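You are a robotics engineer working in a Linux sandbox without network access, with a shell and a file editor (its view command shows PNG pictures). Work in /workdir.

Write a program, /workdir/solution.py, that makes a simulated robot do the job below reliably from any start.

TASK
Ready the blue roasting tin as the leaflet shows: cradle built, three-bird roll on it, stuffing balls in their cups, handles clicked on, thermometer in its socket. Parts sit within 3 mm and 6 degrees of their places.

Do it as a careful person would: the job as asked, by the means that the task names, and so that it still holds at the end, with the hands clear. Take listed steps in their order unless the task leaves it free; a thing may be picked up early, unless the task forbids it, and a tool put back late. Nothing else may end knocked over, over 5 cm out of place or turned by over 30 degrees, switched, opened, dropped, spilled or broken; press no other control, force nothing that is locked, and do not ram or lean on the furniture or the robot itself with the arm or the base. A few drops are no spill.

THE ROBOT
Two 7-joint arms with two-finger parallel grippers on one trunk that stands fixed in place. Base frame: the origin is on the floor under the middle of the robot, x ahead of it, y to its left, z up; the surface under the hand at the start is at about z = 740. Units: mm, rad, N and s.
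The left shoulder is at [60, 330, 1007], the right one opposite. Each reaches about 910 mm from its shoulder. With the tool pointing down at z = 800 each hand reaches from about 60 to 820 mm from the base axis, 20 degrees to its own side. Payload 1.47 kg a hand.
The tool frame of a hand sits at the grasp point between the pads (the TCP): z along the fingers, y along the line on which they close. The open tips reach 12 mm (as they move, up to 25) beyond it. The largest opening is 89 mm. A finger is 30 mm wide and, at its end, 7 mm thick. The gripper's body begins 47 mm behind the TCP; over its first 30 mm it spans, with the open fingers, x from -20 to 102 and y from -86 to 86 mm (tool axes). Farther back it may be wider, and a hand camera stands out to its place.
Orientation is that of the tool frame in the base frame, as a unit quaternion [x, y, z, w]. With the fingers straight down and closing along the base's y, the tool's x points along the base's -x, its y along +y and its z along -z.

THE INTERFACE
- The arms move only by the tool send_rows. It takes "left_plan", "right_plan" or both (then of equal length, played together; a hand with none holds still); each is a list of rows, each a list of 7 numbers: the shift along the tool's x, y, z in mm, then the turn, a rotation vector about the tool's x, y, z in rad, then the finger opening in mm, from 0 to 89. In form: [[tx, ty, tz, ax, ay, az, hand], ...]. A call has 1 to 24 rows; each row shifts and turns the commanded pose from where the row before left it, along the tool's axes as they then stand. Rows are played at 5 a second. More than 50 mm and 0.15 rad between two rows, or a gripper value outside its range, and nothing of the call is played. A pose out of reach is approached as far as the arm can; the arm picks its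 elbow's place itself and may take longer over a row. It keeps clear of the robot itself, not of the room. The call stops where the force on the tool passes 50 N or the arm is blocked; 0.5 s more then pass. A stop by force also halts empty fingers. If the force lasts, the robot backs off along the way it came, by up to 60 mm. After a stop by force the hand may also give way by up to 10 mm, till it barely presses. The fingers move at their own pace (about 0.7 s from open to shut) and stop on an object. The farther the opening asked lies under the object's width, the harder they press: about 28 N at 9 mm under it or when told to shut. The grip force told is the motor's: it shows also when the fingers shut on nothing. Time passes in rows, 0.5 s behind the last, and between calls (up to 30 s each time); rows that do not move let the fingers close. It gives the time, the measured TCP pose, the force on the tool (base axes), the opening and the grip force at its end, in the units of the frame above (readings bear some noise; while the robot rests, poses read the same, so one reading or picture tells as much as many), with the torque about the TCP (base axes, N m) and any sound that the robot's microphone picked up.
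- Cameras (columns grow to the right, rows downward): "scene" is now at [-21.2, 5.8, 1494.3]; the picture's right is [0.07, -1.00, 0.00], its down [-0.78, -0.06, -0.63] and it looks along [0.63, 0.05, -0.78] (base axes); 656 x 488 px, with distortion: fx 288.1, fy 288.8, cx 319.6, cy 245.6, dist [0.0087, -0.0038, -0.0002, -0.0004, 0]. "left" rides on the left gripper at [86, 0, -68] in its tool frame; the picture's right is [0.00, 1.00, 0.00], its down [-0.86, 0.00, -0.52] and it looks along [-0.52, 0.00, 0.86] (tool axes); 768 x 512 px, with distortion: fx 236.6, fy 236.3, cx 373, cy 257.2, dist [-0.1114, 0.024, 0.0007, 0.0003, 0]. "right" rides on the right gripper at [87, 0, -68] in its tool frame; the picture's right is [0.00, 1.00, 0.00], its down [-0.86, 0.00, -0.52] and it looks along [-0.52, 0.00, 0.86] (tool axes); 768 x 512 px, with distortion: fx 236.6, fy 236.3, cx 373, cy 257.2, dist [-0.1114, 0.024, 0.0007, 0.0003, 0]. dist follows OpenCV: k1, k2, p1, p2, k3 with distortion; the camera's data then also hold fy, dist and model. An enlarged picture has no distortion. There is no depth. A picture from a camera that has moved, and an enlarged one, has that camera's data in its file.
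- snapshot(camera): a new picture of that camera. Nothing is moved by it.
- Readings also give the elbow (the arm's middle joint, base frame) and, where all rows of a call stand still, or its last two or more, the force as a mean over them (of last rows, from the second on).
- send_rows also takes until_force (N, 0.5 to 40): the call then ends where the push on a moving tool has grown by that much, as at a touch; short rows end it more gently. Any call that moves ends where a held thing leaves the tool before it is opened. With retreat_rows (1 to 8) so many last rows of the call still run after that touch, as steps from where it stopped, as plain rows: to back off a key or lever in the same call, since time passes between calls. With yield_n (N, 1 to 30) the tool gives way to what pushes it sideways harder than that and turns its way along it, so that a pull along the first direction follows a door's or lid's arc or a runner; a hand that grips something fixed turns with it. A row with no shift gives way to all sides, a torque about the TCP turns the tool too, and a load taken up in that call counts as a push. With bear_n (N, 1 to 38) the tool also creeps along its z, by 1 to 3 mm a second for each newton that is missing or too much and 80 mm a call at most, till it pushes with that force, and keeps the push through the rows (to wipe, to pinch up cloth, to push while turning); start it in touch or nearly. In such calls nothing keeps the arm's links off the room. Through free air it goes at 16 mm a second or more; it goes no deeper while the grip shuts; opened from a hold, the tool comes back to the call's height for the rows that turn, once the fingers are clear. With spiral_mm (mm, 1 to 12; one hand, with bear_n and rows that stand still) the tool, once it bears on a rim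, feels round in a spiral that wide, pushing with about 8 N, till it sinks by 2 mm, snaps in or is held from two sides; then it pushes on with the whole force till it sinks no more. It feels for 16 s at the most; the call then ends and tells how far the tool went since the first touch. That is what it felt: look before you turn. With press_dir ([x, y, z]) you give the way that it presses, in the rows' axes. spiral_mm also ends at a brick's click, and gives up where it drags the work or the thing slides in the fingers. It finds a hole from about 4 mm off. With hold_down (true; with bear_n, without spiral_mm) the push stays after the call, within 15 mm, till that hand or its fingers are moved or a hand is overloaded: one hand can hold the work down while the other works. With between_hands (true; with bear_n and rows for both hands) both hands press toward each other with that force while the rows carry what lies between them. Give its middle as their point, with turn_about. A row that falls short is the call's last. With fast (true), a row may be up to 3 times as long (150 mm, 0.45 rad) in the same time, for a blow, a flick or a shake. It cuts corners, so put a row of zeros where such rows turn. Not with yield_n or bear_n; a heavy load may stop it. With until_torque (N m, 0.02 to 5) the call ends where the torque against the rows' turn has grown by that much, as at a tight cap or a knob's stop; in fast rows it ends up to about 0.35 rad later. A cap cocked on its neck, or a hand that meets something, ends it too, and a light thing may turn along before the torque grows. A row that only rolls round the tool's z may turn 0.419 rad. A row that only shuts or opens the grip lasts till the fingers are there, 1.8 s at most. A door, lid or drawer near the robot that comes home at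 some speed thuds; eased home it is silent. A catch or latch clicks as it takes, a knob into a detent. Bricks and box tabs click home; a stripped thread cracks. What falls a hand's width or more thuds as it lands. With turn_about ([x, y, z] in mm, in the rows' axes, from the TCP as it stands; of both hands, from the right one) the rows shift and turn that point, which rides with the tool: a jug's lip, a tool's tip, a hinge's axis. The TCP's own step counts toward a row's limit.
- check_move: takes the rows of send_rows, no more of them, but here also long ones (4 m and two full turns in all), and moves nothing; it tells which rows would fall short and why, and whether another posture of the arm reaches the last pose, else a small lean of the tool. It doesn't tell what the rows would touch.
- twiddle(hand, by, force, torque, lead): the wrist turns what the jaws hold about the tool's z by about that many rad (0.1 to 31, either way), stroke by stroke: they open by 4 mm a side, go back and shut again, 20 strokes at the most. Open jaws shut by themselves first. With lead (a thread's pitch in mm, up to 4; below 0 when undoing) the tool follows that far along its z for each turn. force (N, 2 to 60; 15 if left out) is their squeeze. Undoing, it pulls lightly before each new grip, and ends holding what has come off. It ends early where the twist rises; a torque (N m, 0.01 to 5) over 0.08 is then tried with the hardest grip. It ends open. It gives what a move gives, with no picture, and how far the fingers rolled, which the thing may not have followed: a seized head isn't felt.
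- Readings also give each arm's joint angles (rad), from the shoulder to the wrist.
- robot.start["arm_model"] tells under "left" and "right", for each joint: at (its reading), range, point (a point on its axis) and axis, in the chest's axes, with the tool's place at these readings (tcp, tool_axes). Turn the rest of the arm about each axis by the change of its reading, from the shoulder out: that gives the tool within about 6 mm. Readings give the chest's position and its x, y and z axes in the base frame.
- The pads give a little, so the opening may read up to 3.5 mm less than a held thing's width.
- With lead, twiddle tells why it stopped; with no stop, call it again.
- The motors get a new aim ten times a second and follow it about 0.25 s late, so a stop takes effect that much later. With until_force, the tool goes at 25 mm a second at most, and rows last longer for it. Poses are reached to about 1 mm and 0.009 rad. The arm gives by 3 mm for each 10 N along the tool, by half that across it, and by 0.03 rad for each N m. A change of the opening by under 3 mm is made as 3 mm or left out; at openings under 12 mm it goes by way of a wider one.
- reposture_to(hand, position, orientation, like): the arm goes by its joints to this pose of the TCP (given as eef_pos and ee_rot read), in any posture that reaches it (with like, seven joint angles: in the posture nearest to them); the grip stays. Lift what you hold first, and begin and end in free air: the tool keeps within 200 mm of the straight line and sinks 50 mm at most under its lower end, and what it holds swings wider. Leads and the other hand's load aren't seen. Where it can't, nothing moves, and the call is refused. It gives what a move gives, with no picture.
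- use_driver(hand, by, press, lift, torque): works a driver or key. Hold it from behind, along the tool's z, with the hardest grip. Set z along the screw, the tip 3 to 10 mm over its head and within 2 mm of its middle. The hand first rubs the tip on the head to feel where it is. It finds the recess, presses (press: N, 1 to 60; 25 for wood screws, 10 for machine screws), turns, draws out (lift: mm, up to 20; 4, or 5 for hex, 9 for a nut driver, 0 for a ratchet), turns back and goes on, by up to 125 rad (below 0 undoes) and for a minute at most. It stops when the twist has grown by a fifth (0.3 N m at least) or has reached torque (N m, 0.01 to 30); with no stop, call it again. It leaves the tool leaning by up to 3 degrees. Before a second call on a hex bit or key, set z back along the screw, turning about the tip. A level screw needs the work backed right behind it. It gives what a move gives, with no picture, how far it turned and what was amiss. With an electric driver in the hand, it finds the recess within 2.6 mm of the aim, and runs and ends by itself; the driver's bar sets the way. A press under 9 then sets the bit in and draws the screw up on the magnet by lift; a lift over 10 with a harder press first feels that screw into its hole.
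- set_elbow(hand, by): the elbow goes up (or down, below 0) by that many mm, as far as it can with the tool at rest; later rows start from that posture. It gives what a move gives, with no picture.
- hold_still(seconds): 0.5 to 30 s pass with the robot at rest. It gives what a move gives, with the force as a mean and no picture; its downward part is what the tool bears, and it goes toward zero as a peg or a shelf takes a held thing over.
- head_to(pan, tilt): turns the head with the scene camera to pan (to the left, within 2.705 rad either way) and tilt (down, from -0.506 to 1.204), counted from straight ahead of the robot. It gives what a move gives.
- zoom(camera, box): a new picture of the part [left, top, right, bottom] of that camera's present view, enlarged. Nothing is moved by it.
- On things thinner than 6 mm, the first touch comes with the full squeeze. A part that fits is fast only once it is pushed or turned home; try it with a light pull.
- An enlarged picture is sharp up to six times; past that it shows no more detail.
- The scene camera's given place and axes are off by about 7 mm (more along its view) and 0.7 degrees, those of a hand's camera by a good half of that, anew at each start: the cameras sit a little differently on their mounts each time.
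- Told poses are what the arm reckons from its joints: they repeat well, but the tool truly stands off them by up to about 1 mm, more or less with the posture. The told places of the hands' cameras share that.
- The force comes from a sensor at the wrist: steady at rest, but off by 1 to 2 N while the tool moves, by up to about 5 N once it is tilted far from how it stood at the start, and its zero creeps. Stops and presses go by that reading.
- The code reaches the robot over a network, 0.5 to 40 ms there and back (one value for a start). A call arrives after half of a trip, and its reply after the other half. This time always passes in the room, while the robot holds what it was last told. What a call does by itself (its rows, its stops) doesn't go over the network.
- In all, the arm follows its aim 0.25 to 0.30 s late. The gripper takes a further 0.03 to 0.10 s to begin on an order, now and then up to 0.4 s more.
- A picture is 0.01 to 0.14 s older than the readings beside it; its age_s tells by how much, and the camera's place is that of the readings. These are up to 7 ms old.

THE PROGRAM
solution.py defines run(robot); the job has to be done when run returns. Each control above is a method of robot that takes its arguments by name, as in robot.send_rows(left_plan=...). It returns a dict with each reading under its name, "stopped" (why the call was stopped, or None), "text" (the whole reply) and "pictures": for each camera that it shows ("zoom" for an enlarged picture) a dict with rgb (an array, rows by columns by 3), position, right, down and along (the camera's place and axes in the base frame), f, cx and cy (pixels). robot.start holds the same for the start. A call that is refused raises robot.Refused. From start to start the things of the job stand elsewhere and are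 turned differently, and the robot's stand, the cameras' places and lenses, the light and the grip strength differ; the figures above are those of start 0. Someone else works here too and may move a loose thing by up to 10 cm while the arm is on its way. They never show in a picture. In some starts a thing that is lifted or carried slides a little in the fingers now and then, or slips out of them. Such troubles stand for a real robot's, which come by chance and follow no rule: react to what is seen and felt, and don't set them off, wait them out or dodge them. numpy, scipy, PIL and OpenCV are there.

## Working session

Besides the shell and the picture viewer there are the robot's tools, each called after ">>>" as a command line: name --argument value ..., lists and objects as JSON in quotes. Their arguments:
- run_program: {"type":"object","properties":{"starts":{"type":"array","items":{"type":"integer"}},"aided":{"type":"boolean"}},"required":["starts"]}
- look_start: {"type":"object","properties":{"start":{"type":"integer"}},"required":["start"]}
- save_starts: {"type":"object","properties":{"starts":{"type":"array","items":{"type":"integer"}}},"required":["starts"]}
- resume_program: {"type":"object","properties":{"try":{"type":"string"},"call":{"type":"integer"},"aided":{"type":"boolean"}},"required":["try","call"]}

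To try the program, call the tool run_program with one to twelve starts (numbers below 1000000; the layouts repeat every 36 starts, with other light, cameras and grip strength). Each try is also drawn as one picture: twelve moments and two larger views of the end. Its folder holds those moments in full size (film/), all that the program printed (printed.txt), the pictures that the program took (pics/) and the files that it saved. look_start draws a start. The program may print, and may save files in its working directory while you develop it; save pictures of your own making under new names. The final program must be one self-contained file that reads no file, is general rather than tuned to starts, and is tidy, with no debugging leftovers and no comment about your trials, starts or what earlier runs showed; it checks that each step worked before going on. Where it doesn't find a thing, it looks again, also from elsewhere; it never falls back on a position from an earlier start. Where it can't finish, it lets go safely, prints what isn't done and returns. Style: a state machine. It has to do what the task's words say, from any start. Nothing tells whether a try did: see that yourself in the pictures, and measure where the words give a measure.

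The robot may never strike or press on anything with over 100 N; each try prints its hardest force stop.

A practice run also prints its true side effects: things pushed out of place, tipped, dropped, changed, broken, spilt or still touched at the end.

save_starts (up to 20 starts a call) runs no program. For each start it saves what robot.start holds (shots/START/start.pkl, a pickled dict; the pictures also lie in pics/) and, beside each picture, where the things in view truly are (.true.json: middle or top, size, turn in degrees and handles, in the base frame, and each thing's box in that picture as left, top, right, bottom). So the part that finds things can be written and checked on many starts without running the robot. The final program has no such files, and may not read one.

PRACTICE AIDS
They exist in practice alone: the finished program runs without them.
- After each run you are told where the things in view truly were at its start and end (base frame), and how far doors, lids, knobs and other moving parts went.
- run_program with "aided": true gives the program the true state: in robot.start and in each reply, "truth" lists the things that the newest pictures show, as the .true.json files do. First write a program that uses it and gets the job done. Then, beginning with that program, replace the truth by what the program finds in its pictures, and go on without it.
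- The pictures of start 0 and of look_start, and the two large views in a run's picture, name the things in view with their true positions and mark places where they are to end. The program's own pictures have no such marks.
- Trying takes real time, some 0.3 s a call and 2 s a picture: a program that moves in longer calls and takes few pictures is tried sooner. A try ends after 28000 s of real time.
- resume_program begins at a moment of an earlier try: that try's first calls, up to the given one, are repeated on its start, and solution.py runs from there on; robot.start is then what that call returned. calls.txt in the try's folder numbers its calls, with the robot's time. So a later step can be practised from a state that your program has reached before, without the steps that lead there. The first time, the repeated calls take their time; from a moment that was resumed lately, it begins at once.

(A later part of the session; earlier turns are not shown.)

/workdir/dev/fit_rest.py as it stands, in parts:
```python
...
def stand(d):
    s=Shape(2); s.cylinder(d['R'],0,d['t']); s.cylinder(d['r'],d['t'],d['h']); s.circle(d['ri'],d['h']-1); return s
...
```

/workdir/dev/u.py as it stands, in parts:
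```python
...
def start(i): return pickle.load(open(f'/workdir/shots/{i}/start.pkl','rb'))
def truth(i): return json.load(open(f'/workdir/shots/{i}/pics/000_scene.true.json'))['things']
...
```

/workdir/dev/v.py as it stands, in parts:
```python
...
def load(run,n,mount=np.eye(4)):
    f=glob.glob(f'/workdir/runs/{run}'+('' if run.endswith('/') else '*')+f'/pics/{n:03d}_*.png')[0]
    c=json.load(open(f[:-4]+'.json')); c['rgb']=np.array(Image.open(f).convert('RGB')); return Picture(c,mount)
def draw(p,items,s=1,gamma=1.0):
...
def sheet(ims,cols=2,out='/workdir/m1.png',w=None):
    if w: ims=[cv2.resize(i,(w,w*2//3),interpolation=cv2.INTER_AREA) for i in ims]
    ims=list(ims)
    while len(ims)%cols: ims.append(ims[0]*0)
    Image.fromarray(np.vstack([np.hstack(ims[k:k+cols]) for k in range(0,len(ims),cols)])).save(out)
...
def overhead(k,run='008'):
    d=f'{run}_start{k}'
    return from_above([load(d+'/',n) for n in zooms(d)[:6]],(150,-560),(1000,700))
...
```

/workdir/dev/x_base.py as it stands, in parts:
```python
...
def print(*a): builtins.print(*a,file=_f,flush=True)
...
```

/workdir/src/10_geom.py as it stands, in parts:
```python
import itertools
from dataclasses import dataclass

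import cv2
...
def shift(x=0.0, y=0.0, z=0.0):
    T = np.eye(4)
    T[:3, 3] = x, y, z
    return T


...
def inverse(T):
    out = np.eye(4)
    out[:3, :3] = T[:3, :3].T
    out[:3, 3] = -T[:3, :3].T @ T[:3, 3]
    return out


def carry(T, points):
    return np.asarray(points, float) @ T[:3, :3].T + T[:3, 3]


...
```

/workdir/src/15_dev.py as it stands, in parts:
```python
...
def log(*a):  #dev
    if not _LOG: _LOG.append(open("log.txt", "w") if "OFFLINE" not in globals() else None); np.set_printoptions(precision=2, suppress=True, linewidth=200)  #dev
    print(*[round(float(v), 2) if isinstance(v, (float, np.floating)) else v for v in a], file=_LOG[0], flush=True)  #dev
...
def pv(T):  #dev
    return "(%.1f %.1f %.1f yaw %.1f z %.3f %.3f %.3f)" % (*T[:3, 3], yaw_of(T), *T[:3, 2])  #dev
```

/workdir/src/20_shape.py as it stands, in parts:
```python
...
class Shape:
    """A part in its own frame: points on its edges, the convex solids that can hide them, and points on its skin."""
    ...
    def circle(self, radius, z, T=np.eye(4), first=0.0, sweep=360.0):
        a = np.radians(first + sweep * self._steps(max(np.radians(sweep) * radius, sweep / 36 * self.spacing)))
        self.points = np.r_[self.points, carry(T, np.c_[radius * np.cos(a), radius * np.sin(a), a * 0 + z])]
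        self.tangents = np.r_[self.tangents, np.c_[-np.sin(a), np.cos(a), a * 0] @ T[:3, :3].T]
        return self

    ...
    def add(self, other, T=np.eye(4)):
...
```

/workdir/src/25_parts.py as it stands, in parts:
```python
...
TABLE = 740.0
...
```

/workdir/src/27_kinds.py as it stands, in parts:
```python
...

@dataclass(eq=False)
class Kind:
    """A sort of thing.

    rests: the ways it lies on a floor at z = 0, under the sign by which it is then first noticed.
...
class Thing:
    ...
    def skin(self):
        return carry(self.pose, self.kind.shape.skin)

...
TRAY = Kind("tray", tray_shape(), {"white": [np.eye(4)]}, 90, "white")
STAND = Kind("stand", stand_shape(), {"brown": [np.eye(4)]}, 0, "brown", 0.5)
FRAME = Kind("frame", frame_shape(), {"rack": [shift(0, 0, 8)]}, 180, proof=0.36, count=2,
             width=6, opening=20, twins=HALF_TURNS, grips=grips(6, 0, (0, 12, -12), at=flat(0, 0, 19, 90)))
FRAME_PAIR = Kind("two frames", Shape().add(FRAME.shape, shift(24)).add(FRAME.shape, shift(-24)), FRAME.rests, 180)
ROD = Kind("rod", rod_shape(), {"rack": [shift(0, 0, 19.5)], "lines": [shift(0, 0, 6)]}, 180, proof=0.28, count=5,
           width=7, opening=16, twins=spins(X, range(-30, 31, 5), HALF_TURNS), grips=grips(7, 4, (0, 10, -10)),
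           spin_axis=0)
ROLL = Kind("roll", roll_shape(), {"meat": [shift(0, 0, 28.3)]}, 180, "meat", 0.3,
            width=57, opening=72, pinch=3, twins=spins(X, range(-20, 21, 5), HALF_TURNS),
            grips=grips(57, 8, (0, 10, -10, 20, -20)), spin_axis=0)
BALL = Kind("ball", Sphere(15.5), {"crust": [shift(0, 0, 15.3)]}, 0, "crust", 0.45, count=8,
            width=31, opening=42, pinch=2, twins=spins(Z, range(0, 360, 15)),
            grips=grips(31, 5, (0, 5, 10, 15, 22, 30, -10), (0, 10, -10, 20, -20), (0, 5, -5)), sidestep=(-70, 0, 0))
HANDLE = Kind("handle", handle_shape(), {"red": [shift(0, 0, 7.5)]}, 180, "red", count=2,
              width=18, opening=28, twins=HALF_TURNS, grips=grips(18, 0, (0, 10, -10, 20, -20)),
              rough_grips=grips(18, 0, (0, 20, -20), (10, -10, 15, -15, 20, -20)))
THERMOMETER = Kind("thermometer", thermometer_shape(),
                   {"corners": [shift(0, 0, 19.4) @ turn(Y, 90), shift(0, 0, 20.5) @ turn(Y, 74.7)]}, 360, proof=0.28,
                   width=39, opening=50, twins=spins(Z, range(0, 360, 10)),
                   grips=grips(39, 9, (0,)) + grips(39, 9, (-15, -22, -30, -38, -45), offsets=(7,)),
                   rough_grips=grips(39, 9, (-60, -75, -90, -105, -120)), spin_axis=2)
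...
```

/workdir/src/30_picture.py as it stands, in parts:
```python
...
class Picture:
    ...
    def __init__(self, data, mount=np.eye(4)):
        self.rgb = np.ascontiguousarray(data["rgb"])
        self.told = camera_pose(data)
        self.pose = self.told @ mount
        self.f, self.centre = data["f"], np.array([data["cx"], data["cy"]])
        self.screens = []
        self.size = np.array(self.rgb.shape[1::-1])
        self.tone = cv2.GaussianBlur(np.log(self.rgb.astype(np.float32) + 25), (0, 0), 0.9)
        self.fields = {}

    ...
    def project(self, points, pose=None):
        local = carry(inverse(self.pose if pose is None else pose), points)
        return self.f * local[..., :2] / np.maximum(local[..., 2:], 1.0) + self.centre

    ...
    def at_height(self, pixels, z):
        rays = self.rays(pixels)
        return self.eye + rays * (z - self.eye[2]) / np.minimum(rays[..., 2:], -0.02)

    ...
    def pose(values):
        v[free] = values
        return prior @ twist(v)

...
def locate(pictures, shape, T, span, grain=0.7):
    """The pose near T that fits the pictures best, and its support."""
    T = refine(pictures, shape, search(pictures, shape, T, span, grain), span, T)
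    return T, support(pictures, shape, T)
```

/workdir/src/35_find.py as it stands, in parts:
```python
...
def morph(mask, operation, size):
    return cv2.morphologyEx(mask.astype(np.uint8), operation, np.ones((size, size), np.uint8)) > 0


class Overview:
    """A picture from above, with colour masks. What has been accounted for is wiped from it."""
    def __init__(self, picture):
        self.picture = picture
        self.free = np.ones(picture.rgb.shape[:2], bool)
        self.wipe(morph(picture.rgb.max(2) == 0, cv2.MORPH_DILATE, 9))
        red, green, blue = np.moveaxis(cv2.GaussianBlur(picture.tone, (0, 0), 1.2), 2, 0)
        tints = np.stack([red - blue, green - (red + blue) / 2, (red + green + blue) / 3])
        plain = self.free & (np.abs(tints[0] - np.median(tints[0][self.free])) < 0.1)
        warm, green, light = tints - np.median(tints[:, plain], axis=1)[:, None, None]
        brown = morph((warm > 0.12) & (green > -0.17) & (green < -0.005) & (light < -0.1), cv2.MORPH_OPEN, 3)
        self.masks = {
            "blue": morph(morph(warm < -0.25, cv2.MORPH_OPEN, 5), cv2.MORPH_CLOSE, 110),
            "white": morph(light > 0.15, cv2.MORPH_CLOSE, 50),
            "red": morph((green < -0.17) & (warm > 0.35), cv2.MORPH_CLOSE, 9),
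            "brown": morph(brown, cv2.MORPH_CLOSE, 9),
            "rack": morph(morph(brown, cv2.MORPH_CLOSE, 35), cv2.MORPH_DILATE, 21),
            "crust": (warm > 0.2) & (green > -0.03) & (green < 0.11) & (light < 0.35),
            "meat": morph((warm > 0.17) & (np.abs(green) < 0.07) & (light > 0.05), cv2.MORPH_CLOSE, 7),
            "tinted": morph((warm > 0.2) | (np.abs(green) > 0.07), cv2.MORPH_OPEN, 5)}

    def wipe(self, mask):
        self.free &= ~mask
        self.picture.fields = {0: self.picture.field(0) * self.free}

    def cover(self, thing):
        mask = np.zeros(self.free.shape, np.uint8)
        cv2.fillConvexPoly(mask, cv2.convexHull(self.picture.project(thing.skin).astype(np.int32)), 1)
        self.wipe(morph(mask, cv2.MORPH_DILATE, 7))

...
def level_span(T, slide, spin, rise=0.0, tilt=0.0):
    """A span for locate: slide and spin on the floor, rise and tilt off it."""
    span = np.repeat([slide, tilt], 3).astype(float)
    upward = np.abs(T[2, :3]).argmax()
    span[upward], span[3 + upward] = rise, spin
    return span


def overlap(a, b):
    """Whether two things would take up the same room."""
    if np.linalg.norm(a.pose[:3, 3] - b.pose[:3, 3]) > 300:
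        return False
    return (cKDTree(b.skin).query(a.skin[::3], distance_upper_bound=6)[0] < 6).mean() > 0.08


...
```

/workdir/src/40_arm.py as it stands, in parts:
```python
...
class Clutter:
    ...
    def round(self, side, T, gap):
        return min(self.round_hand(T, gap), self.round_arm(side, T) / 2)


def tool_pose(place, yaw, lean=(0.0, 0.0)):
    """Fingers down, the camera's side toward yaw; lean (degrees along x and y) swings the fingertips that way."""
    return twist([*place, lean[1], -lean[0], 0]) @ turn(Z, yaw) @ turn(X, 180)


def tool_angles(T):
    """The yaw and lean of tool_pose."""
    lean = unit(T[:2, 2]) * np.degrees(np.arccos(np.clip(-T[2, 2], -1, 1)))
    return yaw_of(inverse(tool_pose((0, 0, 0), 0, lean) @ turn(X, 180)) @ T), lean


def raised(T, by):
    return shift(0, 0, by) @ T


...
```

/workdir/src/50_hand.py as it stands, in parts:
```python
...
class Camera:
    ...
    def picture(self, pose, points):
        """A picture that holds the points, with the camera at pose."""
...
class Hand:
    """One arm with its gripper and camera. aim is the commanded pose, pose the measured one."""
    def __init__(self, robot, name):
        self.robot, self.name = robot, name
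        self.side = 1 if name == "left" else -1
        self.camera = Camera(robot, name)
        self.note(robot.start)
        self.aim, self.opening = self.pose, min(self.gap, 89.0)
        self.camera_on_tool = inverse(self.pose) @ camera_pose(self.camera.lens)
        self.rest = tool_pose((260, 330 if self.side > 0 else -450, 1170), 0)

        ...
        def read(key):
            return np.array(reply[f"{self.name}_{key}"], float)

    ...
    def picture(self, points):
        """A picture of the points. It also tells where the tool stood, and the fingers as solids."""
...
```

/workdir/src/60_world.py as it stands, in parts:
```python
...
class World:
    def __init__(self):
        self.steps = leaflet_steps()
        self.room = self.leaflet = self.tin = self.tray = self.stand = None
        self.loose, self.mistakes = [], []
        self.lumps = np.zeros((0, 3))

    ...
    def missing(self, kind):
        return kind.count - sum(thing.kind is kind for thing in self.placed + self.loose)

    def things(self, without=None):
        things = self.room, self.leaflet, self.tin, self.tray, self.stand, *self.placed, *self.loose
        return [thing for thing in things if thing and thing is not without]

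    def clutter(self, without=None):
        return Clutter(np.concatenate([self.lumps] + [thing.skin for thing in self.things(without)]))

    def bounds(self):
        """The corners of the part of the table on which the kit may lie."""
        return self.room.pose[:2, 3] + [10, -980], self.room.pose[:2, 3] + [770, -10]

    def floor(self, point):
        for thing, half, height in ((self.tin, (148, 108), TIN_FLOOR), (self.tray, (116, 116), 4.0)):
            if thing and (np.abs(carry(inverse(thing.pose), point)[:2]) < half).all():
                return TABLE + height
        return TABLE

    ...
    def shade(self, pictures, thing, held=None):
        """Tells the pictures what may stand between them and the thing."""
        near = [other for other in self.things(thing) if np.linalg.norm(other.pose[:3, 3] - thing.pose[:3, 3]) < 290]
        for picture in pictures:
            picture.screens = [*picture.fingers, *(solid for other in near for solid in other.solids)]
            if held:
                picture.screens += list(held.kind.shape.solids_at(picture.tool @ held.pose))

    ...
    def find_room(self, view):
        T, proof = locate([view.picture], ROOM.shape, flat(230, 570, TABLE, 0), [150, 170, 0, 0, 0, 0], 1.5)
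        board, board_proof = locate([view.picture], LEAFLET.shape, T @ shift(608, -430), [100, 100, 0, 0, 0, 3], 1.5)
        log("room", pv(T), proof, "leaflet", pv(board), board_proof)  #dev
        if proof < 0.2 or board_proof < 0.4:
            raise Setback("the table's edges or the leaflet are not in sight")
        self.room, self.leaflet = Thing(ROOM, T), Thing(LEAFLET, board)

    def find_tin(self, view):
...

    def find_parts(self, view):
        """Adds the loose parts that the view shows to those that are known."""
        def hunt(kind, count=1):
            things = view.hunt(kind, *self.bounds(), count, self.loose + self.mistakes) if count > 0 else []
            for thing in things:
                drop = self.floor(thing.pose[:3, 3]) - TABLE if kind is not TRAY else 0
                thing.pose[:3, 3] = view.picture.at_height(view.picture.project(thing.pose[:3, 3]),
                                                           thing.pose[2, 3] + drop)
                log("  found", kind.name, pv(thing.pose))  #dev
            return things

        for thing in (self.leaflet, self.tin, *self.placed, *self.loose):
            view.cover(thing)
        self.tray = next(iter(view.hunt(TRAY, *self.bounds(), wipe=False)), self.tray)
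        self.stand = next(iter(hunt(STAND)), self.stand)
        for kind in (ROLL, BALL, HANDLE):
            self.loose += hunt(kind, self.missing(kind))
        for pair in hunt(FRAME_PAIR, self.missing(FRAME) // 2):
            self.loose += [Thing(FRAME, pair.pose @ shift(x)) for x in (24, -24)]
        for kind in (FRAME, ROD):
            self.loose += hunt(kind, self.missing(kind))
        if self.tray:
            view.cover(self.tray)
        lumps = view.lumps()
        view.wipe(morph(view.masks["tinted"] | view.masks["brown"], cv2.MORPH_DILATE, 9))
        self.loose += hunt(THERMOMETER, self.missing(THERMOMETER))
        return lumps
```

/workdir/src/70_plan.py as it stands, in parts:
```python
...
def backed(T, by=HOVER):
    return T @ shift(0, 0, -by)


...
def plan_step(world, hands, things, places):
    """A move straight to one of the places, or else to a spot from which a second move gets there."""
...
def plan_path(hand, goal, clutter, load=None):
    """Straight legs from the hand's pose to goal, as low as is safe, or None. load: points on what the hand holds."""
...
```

View /workdir/m1.png

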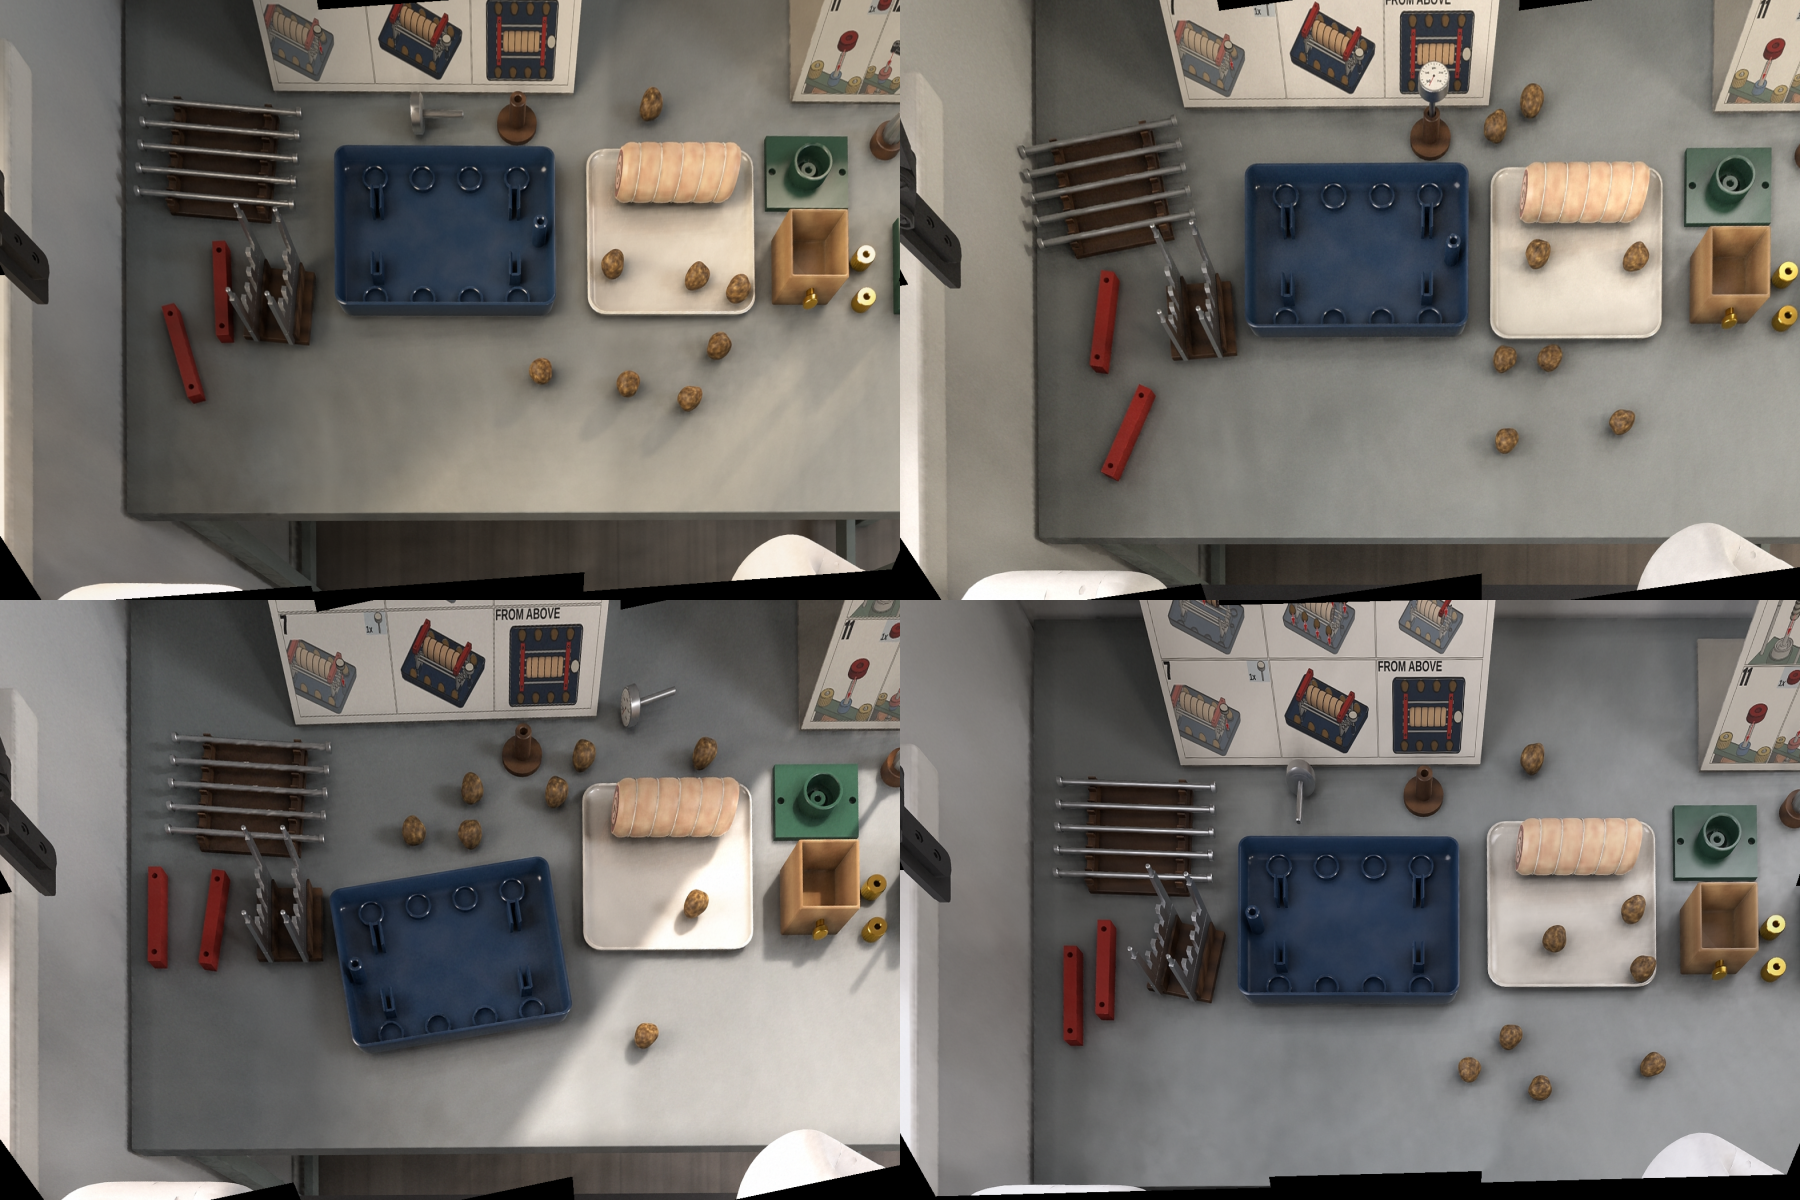

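```bash
cd /workdir && python3 - <<'EOF'
import re
def sub(f,a,b,n=1):
    s=open(f).read(); assert s.count(a)>=1,(f,a); open(f,'w').write(s.replace(a,b,n))
sub('src/10_geom.py','import itertools\nfrom dataclasses import dataclass\n','import copy\nimport itertools\nfrom dataclasses import dataclass\nfrom enum import Enum, auto\n')
sub('src/27_kinds.py','''FRAME_PAIR = Kind("two frames", Shape().add(FRAME.shape, shift(24)).add(FRAME.shape, shift(-24)), FRAME.rests, 180)
''','')
sub('src/27_kinds.py','''

@dataclass(eq=False)
class Place:''','''

def full_rack(kind, slots):
    """All the parts of a kind side by side in their rack, as one thing, and their places in it."""
    shape = Shape()
    for slot in slots:
        shape.add(kind.shape, slot)
    return Kind(kind.name + "s", shape, {"rack": kind.rests["rack"]}, 180, proof=kind.proof), slots


FULL_RACKS = {FRAME: full_rack(FRAME, [shift(x) for x in (-24, 24)]),
              ROD: full_rack(ROD, [shift(0, y) for y in range(-64, 65, 32)])}


@dataclass(eq=False)
class Place:''')
sub('src/35_find.py','''        self.picture = picture
        self.free = np.ones''','''        self.picture, self.whole = copy.copy(picture), picture
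        self.free = np.ones''')
s=open('src/60_world.py').read()
i=s.index('    def find_parts(self, view):')
s=s[:i]+'''    def in_view(self, view, thing, share=1.0):
        """Whether the view shows the thing about where it is thought to be."""
        self.shade([view.whole], thing)
        proof = locate([view.whole], thing.kind.shape, thing.pose, level_span(thing.pose, 5, 0), 1.0)[1]
        log("  in view", thing.kind.name, pv(thing.pose), proof)  #dev
        return proof > share * thing.kind.proof

    def hunt(self, view, kind, count=1):
        things = view.hunt(kind, *self.bounds(), count, self.loose + self.mistakes) if count > 0 else []
        for thing in things:
            height = thing.pose[2, 3] + self.floor(thing.pose[:3, 3]) - TABLE
            thing.pose[:3, 3] = view.picture.at_height(view.picture.project(thing.pose[:3, 3]), height)
            log("  found", kind.name, pv(thing.pose))  #dev
        return things

    def find_parts(self, view):
        """Adds the loose parts that the view shows to those that are known."""
        for thing in (self.leaflet, self.tin, *self.placed, *self.loose):
            view.cover(thing)
        self.tray = self.tray or next(iter(view.hunt(TRAY, *self.bounds(), wipe=False)), None)
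        self.stand = self.stand or next(iter(self.hunt(view, STAND)), None)
        if self.stand:
            view.cover(self.stand)
            upright = Thing(THERMOMETER, raised(self.stand.pose, 68))
            if self.missing(THERMOMETER) and not any(overlap(upright, other) for other in self.mistakes):
                self.loose += [upright] * self.in_view(view, upright, 1.5)
        for kind in (ROLL, BALL, HANDLE):
            self.loose += self.hunt(view, kind, self.missing(kind))
        for kind, (rack, slots) in FULL_RACKS.items():
            for found in self.hunt(view, rack, self.missing(kind) // kind.count):
                self.loose += [Thing(kind, found.pose @ slot) for slot in slots]
        for kind in FULL_RACKS:
            self.loose += self.hunt(view, kind, self.missing(kind))
        if self.tray:
            view.cover(self.tray)
        lumps = view.lumps()
        view.wipe(morph(view.masks["tinted"] | view.masks["brown"], cv2.MORPH_DILATE, 9))
        self.loose += self.hunt(view, THERMOMETER, self.missing(THERMOMETER))
        return lumps[lumps[:, 0] > self.bounds()[0][0]]


'''
open('src/60_world.py','w').write(s)
sub('src/30_picture.py','        self.screens = []\n','        self.screens = self.fingers = []\n')
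sub('src/50_hand.py','self.rest = tool_pose((260, 330 if self.side > 0 else -450, 1170), 0)','self.rest = tool_pose((230, 360, 1200) if self.side > 0 else (260, -450, 1170), 0)')
EOF
cat > dev/mkworld.py <<'EOF'
import sys; sys.path.insert(0,'/workdir/dev')
import v
L=[]; v.log=lambda *a:L.append(' '.join(str(round(float(x),2)) if isinstance(x,(float,np.floating)) else str(x) for x in a))
from v import *
from u import truth
ims=[]
for k in [int(a) for a in sys.argv[1:]]:
    L.clear(); t0=time.time()
    view=Overview(overhead(k)); w=World(); w.find_room(view); w.find_tin(view); w.lumps=w.find_parts(view)
    print(k,round(time.time()-t0),{kd.name:w.missing(kd) for kd in (FRAME,ROD,ROLL,BALL,HANDLE,THERMOMETER) if w.missing(kd)},[l for l in L if l.startswith(('rods','frames','therm','  in view'))])
    view.whole.screens=[]
    im=draw(view.whole,[(t.kind.shape,t.pose) for t in w.things()])
    for p in view.whole.project(w.lumps[::3]): cv2.circle(im,(int(p[0]),int(p[1])),1,(255,0,0),-1)
    ims.append(im)
    tr=[t for t in truth(k) if 'tin' in t['name']][0]; key='middle' if 'middle' in tr else 'top'
    d=shift(*(np.array(tr[key][:2])-w.tin.pose[:2,3]),0)
    pickle.dump(dict(lumps=carry(d,w.lumps),things=[(t.kind.name,d@t.pose) for t in w.things()]),open(f'/workdir/dev/world{k}.pkl','wb'))
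if len(sys.argv)>5: sheet(ims[:4],2,w=900)
EOF
rm -f m1.png; python3 dev/mkworld.py 8 9 4 7 0 1 3 5 6 10
```

```text
Traceback (most recent call last):
  File "/workdir/dev/mkworld.py", line 9, in <module>
    view=Overview(overhead(k)); w=World(); w.find_room(view); w.find_tin(view); w.lumps=w.find_parts(view)
                                                                                        ~~~~~~~~~~~~^^^^^^
  File "/workdir/src/60_world.py", line 117, in find_parts
    self.loose += [upright] * self.in_view(view, upright, 1.5)
                  ~~~~~~~~~~^~~~~~~~~~~~~~~~~~~~~~~~~~~~~~~~~~
TypeError: can't multiply sequence by non-int of type 'numpy.bool'
```

View /workdir/m1.png

```text
The path /workdir/m1.png does not exist. Please provide a valid path.
```

```bash
cd /workdir && sed -i 's/        return proof > share \* thing.kind.proof/        return bool(proof > share * thing.kind.proof)/' src/60_world.py && rm -f m1.png; python3 dev/mkworld.py 8 9 4 7 0 1 3 5 6 10
```

```text
8 17 {} ['  in view thermometer (800.9 -41.8 808.0 yaw 0.0 z 0.000 0.000 1.000) 0.65', 'frames rack [0.62, 0.26, 0.19, 0.14, 0.13]', 'rods rack [0.47, 0.13, 0.08, 0.04]']Traceback (most recent call last):
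  File "/workdir/dev/mkworld.py", line 16, in <module>
    d=shift(*(np.array(tr[key][:2])-w.tin.pose[:2,3]),0)
                       ~~^^^^^
KeyError: 'top'
```

View /workdir/m1.png

```text
The path /workdir/m1.png does not exist. Please provide a valid path.
```

```bash
cd /workdir && python3 -c "
import json;t=json.load(open('shots/8/pics/000_scene.true.json'))['things'];print([x for x in t if 'tin' in x['name']][0])"
```

```text
{'name': 'blue roasting tin', 'centre': [615.0, 60.0, 758.0], 'size': [300.0, 220.0, 36.0], 'yaw': -90.0, 'tilt': 0, 'foot_top_z': [740.0, 776.0], 'box': [277, 182, 388, 252]}
```

```bash
cd /workdir && sed -i "s/key='middle' if 'middle' in tr else 'top'/key='centre'/" dev/mkworld.py && rm -f m1.png; python3 dev/mkworld.py 8 9 4 7 0 1 3 5 6 10 | sed 's/ yaw 0.0 z 0.000 0.000 1.000//'
```

```text
8 15 {} ['  in view thermometer (800.9 -41.8 808.0) 0.65', 'frames rack [0.62, 0.26, 0.19, 0.14, 0.13]', 'rods rack [0.47, 0.13, 0.08, 0.04]']
9 22 {} ['  in view thermometer (777.5 -30.3 808.0) 0.24', 'frames rack [0.6, 0.22, 0.13, 0.13, 0.16]', 'rods rack [0.47, 0.13, 0.09, 0.05]', 'thermometer corners [0.5, 0.27, 0.21, 0.37, 0.22]']
4 24 {} ['  in view thermometer (748.2 -38.9 808.0) 0.2', 'frames rack [0.58, 0.1, 0.27, 0.19, 0.09]', 'rods rack [0.44, 0.09, 0.09, 0.07, 0.06]', 'thermometer corners [0.52, 0.37, 0.29, 0.31, 0.32]']
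7 24 {} ['  in view thermometer (777.7 106.4 808.0) 0.14', 'frames rack [0.56, 0.27, 0.19, 0.22, 0.07]', 'rods rack [0.43, 0.1, 0.07, 0.07, 0.07]', 'thermometer corners [0.48, 0.43, 0.48, 0.39, 0.3]']
0 23 {} ['  in view thermometer (822.0 -23.4 808.0) 0.06', 'frames rack [0.58, 0.2, 0.2, 0.16, 0.16]', 'rods rack [0.47, 0.08, 0.06, 0.03]', 'thermometer corners [0.5, 0.32, 0.26, 0.26, 0.21]']
1 22 {} ['  in view thermometer (723.8 49.2 808.0) 0.21', 'frames rack [0.57, 0.18, 0.08, 0.11, 0.09]', 'rods rack [0.46, 0.1, 0.08, 0.03]', 'thermometer corners [0.34, 0.31, 0.25, 0.27, 0.25]']
3 23 {} ['  in view thermometer (744.5 48.3 808.0) 0.15', 'frames rack [0.64, 0.2, 0.14, 0.23, 0.21]', 'rods rack [0.34, 0.1, 0.05, 0.06]', 'thermometer corners [0.38, 0.31, 0.26, 0.22, 0.3]']
5 21 {} ['  in view thermometer (721.0 -32.4 808.0) 0.17', 'frames rack [0.6, 0.19, 0.15, 0.11, 0.06]', 'rods rack [0.49, 0.07, 0.04, 0.05]', 'thermometer corners [0.5, 0.4, 0.3, 0.32, 0.23]']
6 23 {} ['  in view thermometer (776.2 25.7 808.0) 0.18', 'frames rack [0.59, 0.21, 0.21, 0.1, 0.08]', 'rods rack [0.46, 0.1, 0.07, 0.04]', 'thermometer corners [0.36, 0.23, 0.23, 0.27, 0.21]']
10 21 {} ['  in view thermometer (730.3 3.3 808.0) 0.18', 'frames rack [0.61, 0.23, 0.1, 0.07, 0.06]', 'rods rack [0.37, 0.1, 0.13, 0.11, 0.02]', 'thermometer corners [0.49, 0.39, 0.31, 0.33, 0.2]']
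```

View /workdir/m1.png

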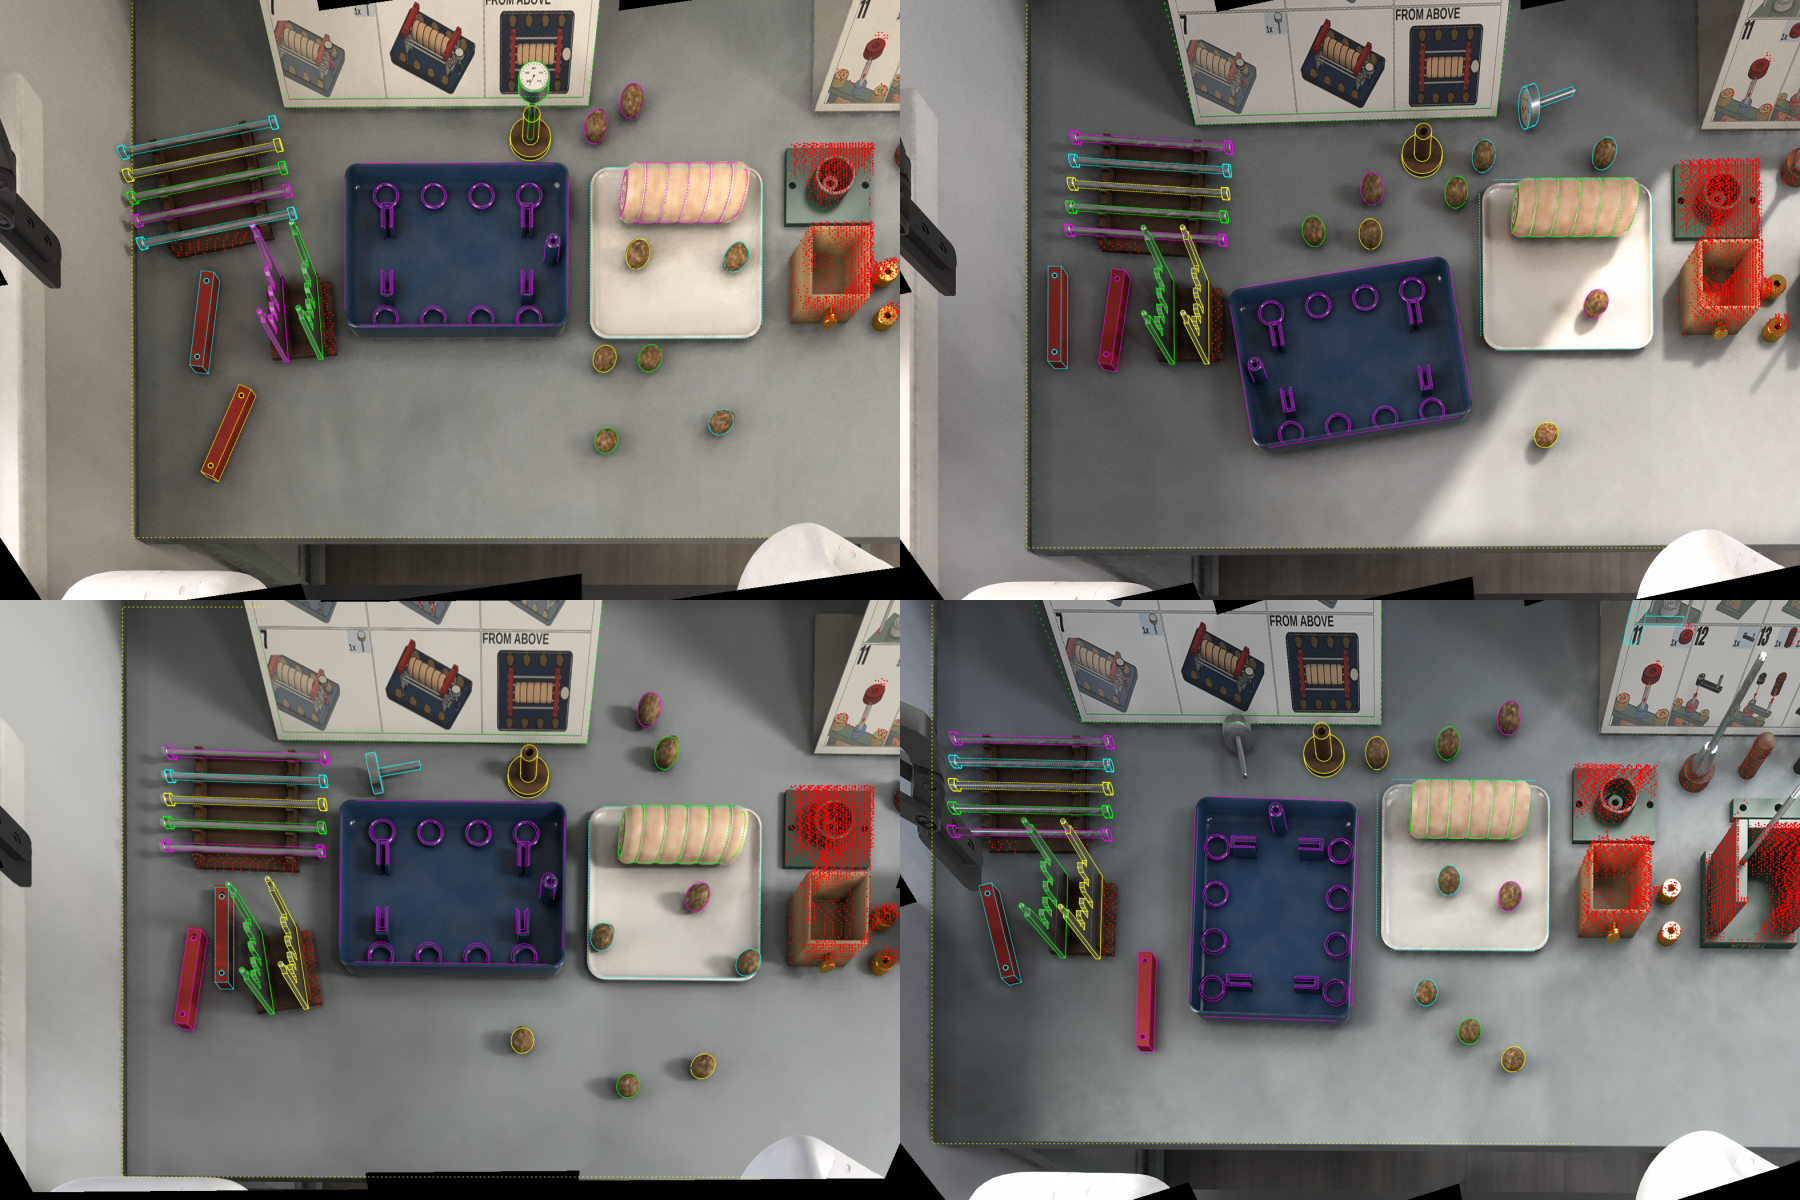

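```bash
cd /workdir && cat > dev/ed.py <<'EOF'
def sub(f,a,b,n=1):
    f='/workdir/src/'+f if not f.startswith('/') else f
    import glob
    f=glob.glob(f+'*')[0]
    s=open(f).read(); assert s.count(a)>=1,(f,a)
    assert n!=1 or s.count(a)==1,('ambiguous',f,a)
    open(f,'w').write(s.replace(a,b))
def block(f,start,end,new):
    import glob
    f=glob.glob('/workdir/src/'+f+'*')[0]
    s=open(f).read(); assert s.count(start)==1,(f,start,s.count(start)); i=s.index(start); j=s.index(end,i+len(start)) if end else len(s)
    open(f,'w').write(s[:i]+new+s[j:])
EOF
python3 - <<'EOF'
import sys; sys.path.insert(0,'/workdir/dev')
from ed import *
sub('60','self.room = self.leaflet = self.tin = self.tray = self.stand = None\n        self.loose, self.mistakes = [], []','self.room = self.tin = self.tray = self.stand = None\n        self.leaflets, self.loose, self.mistakes = [], [], []')
sub('60','things = self.room, self.leaflet, self.tin,','things = self.room, *self.leaflets, self.tin,')
sub('60','self.room, self.leaflet = Thing(ROOM, T), Thing(LEAFLET, board)','self.room = Thing(ROOM, T)\n        self.leaflets = [Thing(LEAFLET, board), Thing(LEAFLET, board @ shift(-12, -715))]')
sub('60','for thing in (self.leaflet, self.tin,','for thing in (*self.leaflets, self.tin,')
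EOF
python3 dev/mkworld.py 7 1 | sed 's/.*thermometer corners//' > /tmp/o1 & python3 dev/mkworld.py 6 3 | sed 's/.*thermometer corners//'; wait; cat /tmp/o1
cat > dev/plantest.py <<'EOF'
import sys; sys.path.insert(0,'/workdir/dev')
import v; v.log=lambda *a:None
from v import *
from u import start
KINDS={k.name:k for k in (ROOM,LEAFLET,TIN,TRAY,STAND,FRAME,ROD,ROLL,BALL,HANDLE,THERMOMETER)}
class FR:
    def __init__(s,k): s.start=start(k); s.start.setdefault('stopped',None); s.start.setdefault('text','')
def world_of(k):
    d=pickle.load(open(f'/workdir/dev/world{k}.pkl','rb')); w=World(); w.lumps=d['lumps']
    for n,T in d['things']:
        t=Thing(KINDS[n],T)
        if n=='table': w.room=t
        elif n=='leaflet': w.leaflets.append(t)
        elif n in('tin','tray','stand'): setattr(w,n,t)
        else: w.loose.append(t)
    return w
def ang(T):
    y,l=tool_angles(T); return '(%4.0f %4.0f %3.0f y%4.0f l%2.0f)'%(*T[:3,3],y,np.linalg.norm(l))
if __name__=='__main__':
  verbose='v' in sys.argv
  for k in [int(a) for a in sys.argv[1:] if a!='v']:
    w=world_of(k); hands=[Hand(FR(k),n) for n in('left','right')]
    for h in hands: h.aim=h.pose=h.rest
    out=[]; T0=time.time()
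    for it in range(30):
        pl=w.due()
        if not pl: break
        kind=pl[0].kind; t0=time.time()
        m=plan_step(w,hands,[t for t in w.loose if t.kind is kind],pl)
        if not m: out.append(kind.name+':NONE'); t=[t for t in w.loose if t.kind is kind][0]; out.append(str(t.pose[:3,3].round())); w.loose.remove(t); pl[0].part=t; t.pose=w.tin.pose@pl[0].pose; continue
        t1=time.time(); h=m.hand; s=h.name[0]
        if h is not hands[0]:
            if plan_path(hands[0],hands[0].rest,w.clutter()) is None: s+='!park'
            hands[0].aim=hands[0].rest; hands.reverse()
        h.opening=h.gap=kind.opening
        if plan_path(h,backed(m.pick),w.clutter()) is None: s+='!to'
        w.loose.remove(m.thing); held=inverse(m.pick)@m.thing.pose; h.opening=h.gap=kind.width
        h.aim=raised(m.pick,50)
        if plan_path(h,raised(m.put,50),w.clutter(),carry(held,kind.shape.skin[::2])) is None: s+='!carry'
        h.aim=backed(m.put); m.thing.pose=m.put@held
        if m.goal: m.goal.part=m.thing
        else: w.loose.append(m.thing); s+='>rest'
        if verbose: print(kind.name,s,ang(m.pick),ang(m.put),'%.1f %.1f'%(t1-t0,time.time()-t1))
        out.append(s)
    print(k,round(time.time()-T0),' '.join(out))
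EOF
python3 dev/plantest.py 0 v
```

```text
 [0.36, 0.27, 0.21, 0.18, 0.17]']
 [0.38, 0.26, 0.22, 0.3, 0.19]']
 [0.43, 0.48, 0.3, 0.26, 0.17]']
 [0.34, 0.25, 0.25, 0.27, 0.16]']
frame l ( 578  316 792 y  -5 l 0) ( 665  155 787 y   0 l 0) 0.2 0.2
frame l ( 573  268 792 y  -5 l 0) ( 665  -35 787 y   0 l 0) 0.1 0.3
rod l ( 743  372 780 y -95 l 0) ( 665   60 789 y -90 l 0) 0.5 0.2
rod l ( 711  375 780 y -95 l 0) ( 644   60 800 y -90 l 0) 1.3 0.1
rod l ( 773  370 780 y -95 l 5) ( 686   60 800 y -90 l 0) 0.8 0.2
rod l ( 802  367 780 y -95 l15) ( 623   60 806 y -90 l 0) 1.5 0.2
rod l ( 832  364 779 y -95 l20) ( 705   60 806 y -90 l 5) 0.6 0.3
roll r ( 733 -250 786 y  90 l 0) ( 664   60 816 y  90 l 5) 0.7 0.3
ball r ( 476  -70 775 y  30 l 0) ( 579  -39 778 y   0 l 0) 9.1 0.1
ball r ( 604 -282 779 y  30 l 0) ( 579   27 778 y   0 l 0) 9.4 0.3
ball r ( 511 -314 775 y   0 l 0) ( 579   93 778 y   0 l 0) 6.6 0.2
ball l ( 458 -189 775 y -60 l 0) ( 579  159 778 y   0 l 0) 6.4 0.4
ball l ( 438 -272 775 y -60 l 5) ( 749  159 778 y   8 l 5) 4.4 0.3
ball l ( 619 -165 779 y -45 l10) ( 747   94 778 y  -8 l10) 6.8 0.6
ball r ( 589 -348 777 y 105 l15) ( 741   26 776 y   8 l15) 2.9 0.3
handle l ( 592  370 772 y   2 l 0) ( 665  155 851 y -90 l 0) 0.3 0.5
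handle l>rest ( 507  418 772 y  16 l15) ( 381   97 772 y  60 l15) 1.2 0.1
handle r ( 376  100 772 y  60 l 0) ( 665  -35 851 y  90 l 0) 0.2 0.2
0 255 l l l l l l l r r r r l l l r ball:NONE [ 846. -221.  755.] l l>rest r thermometer:NONE [829.  99. 759.]
```

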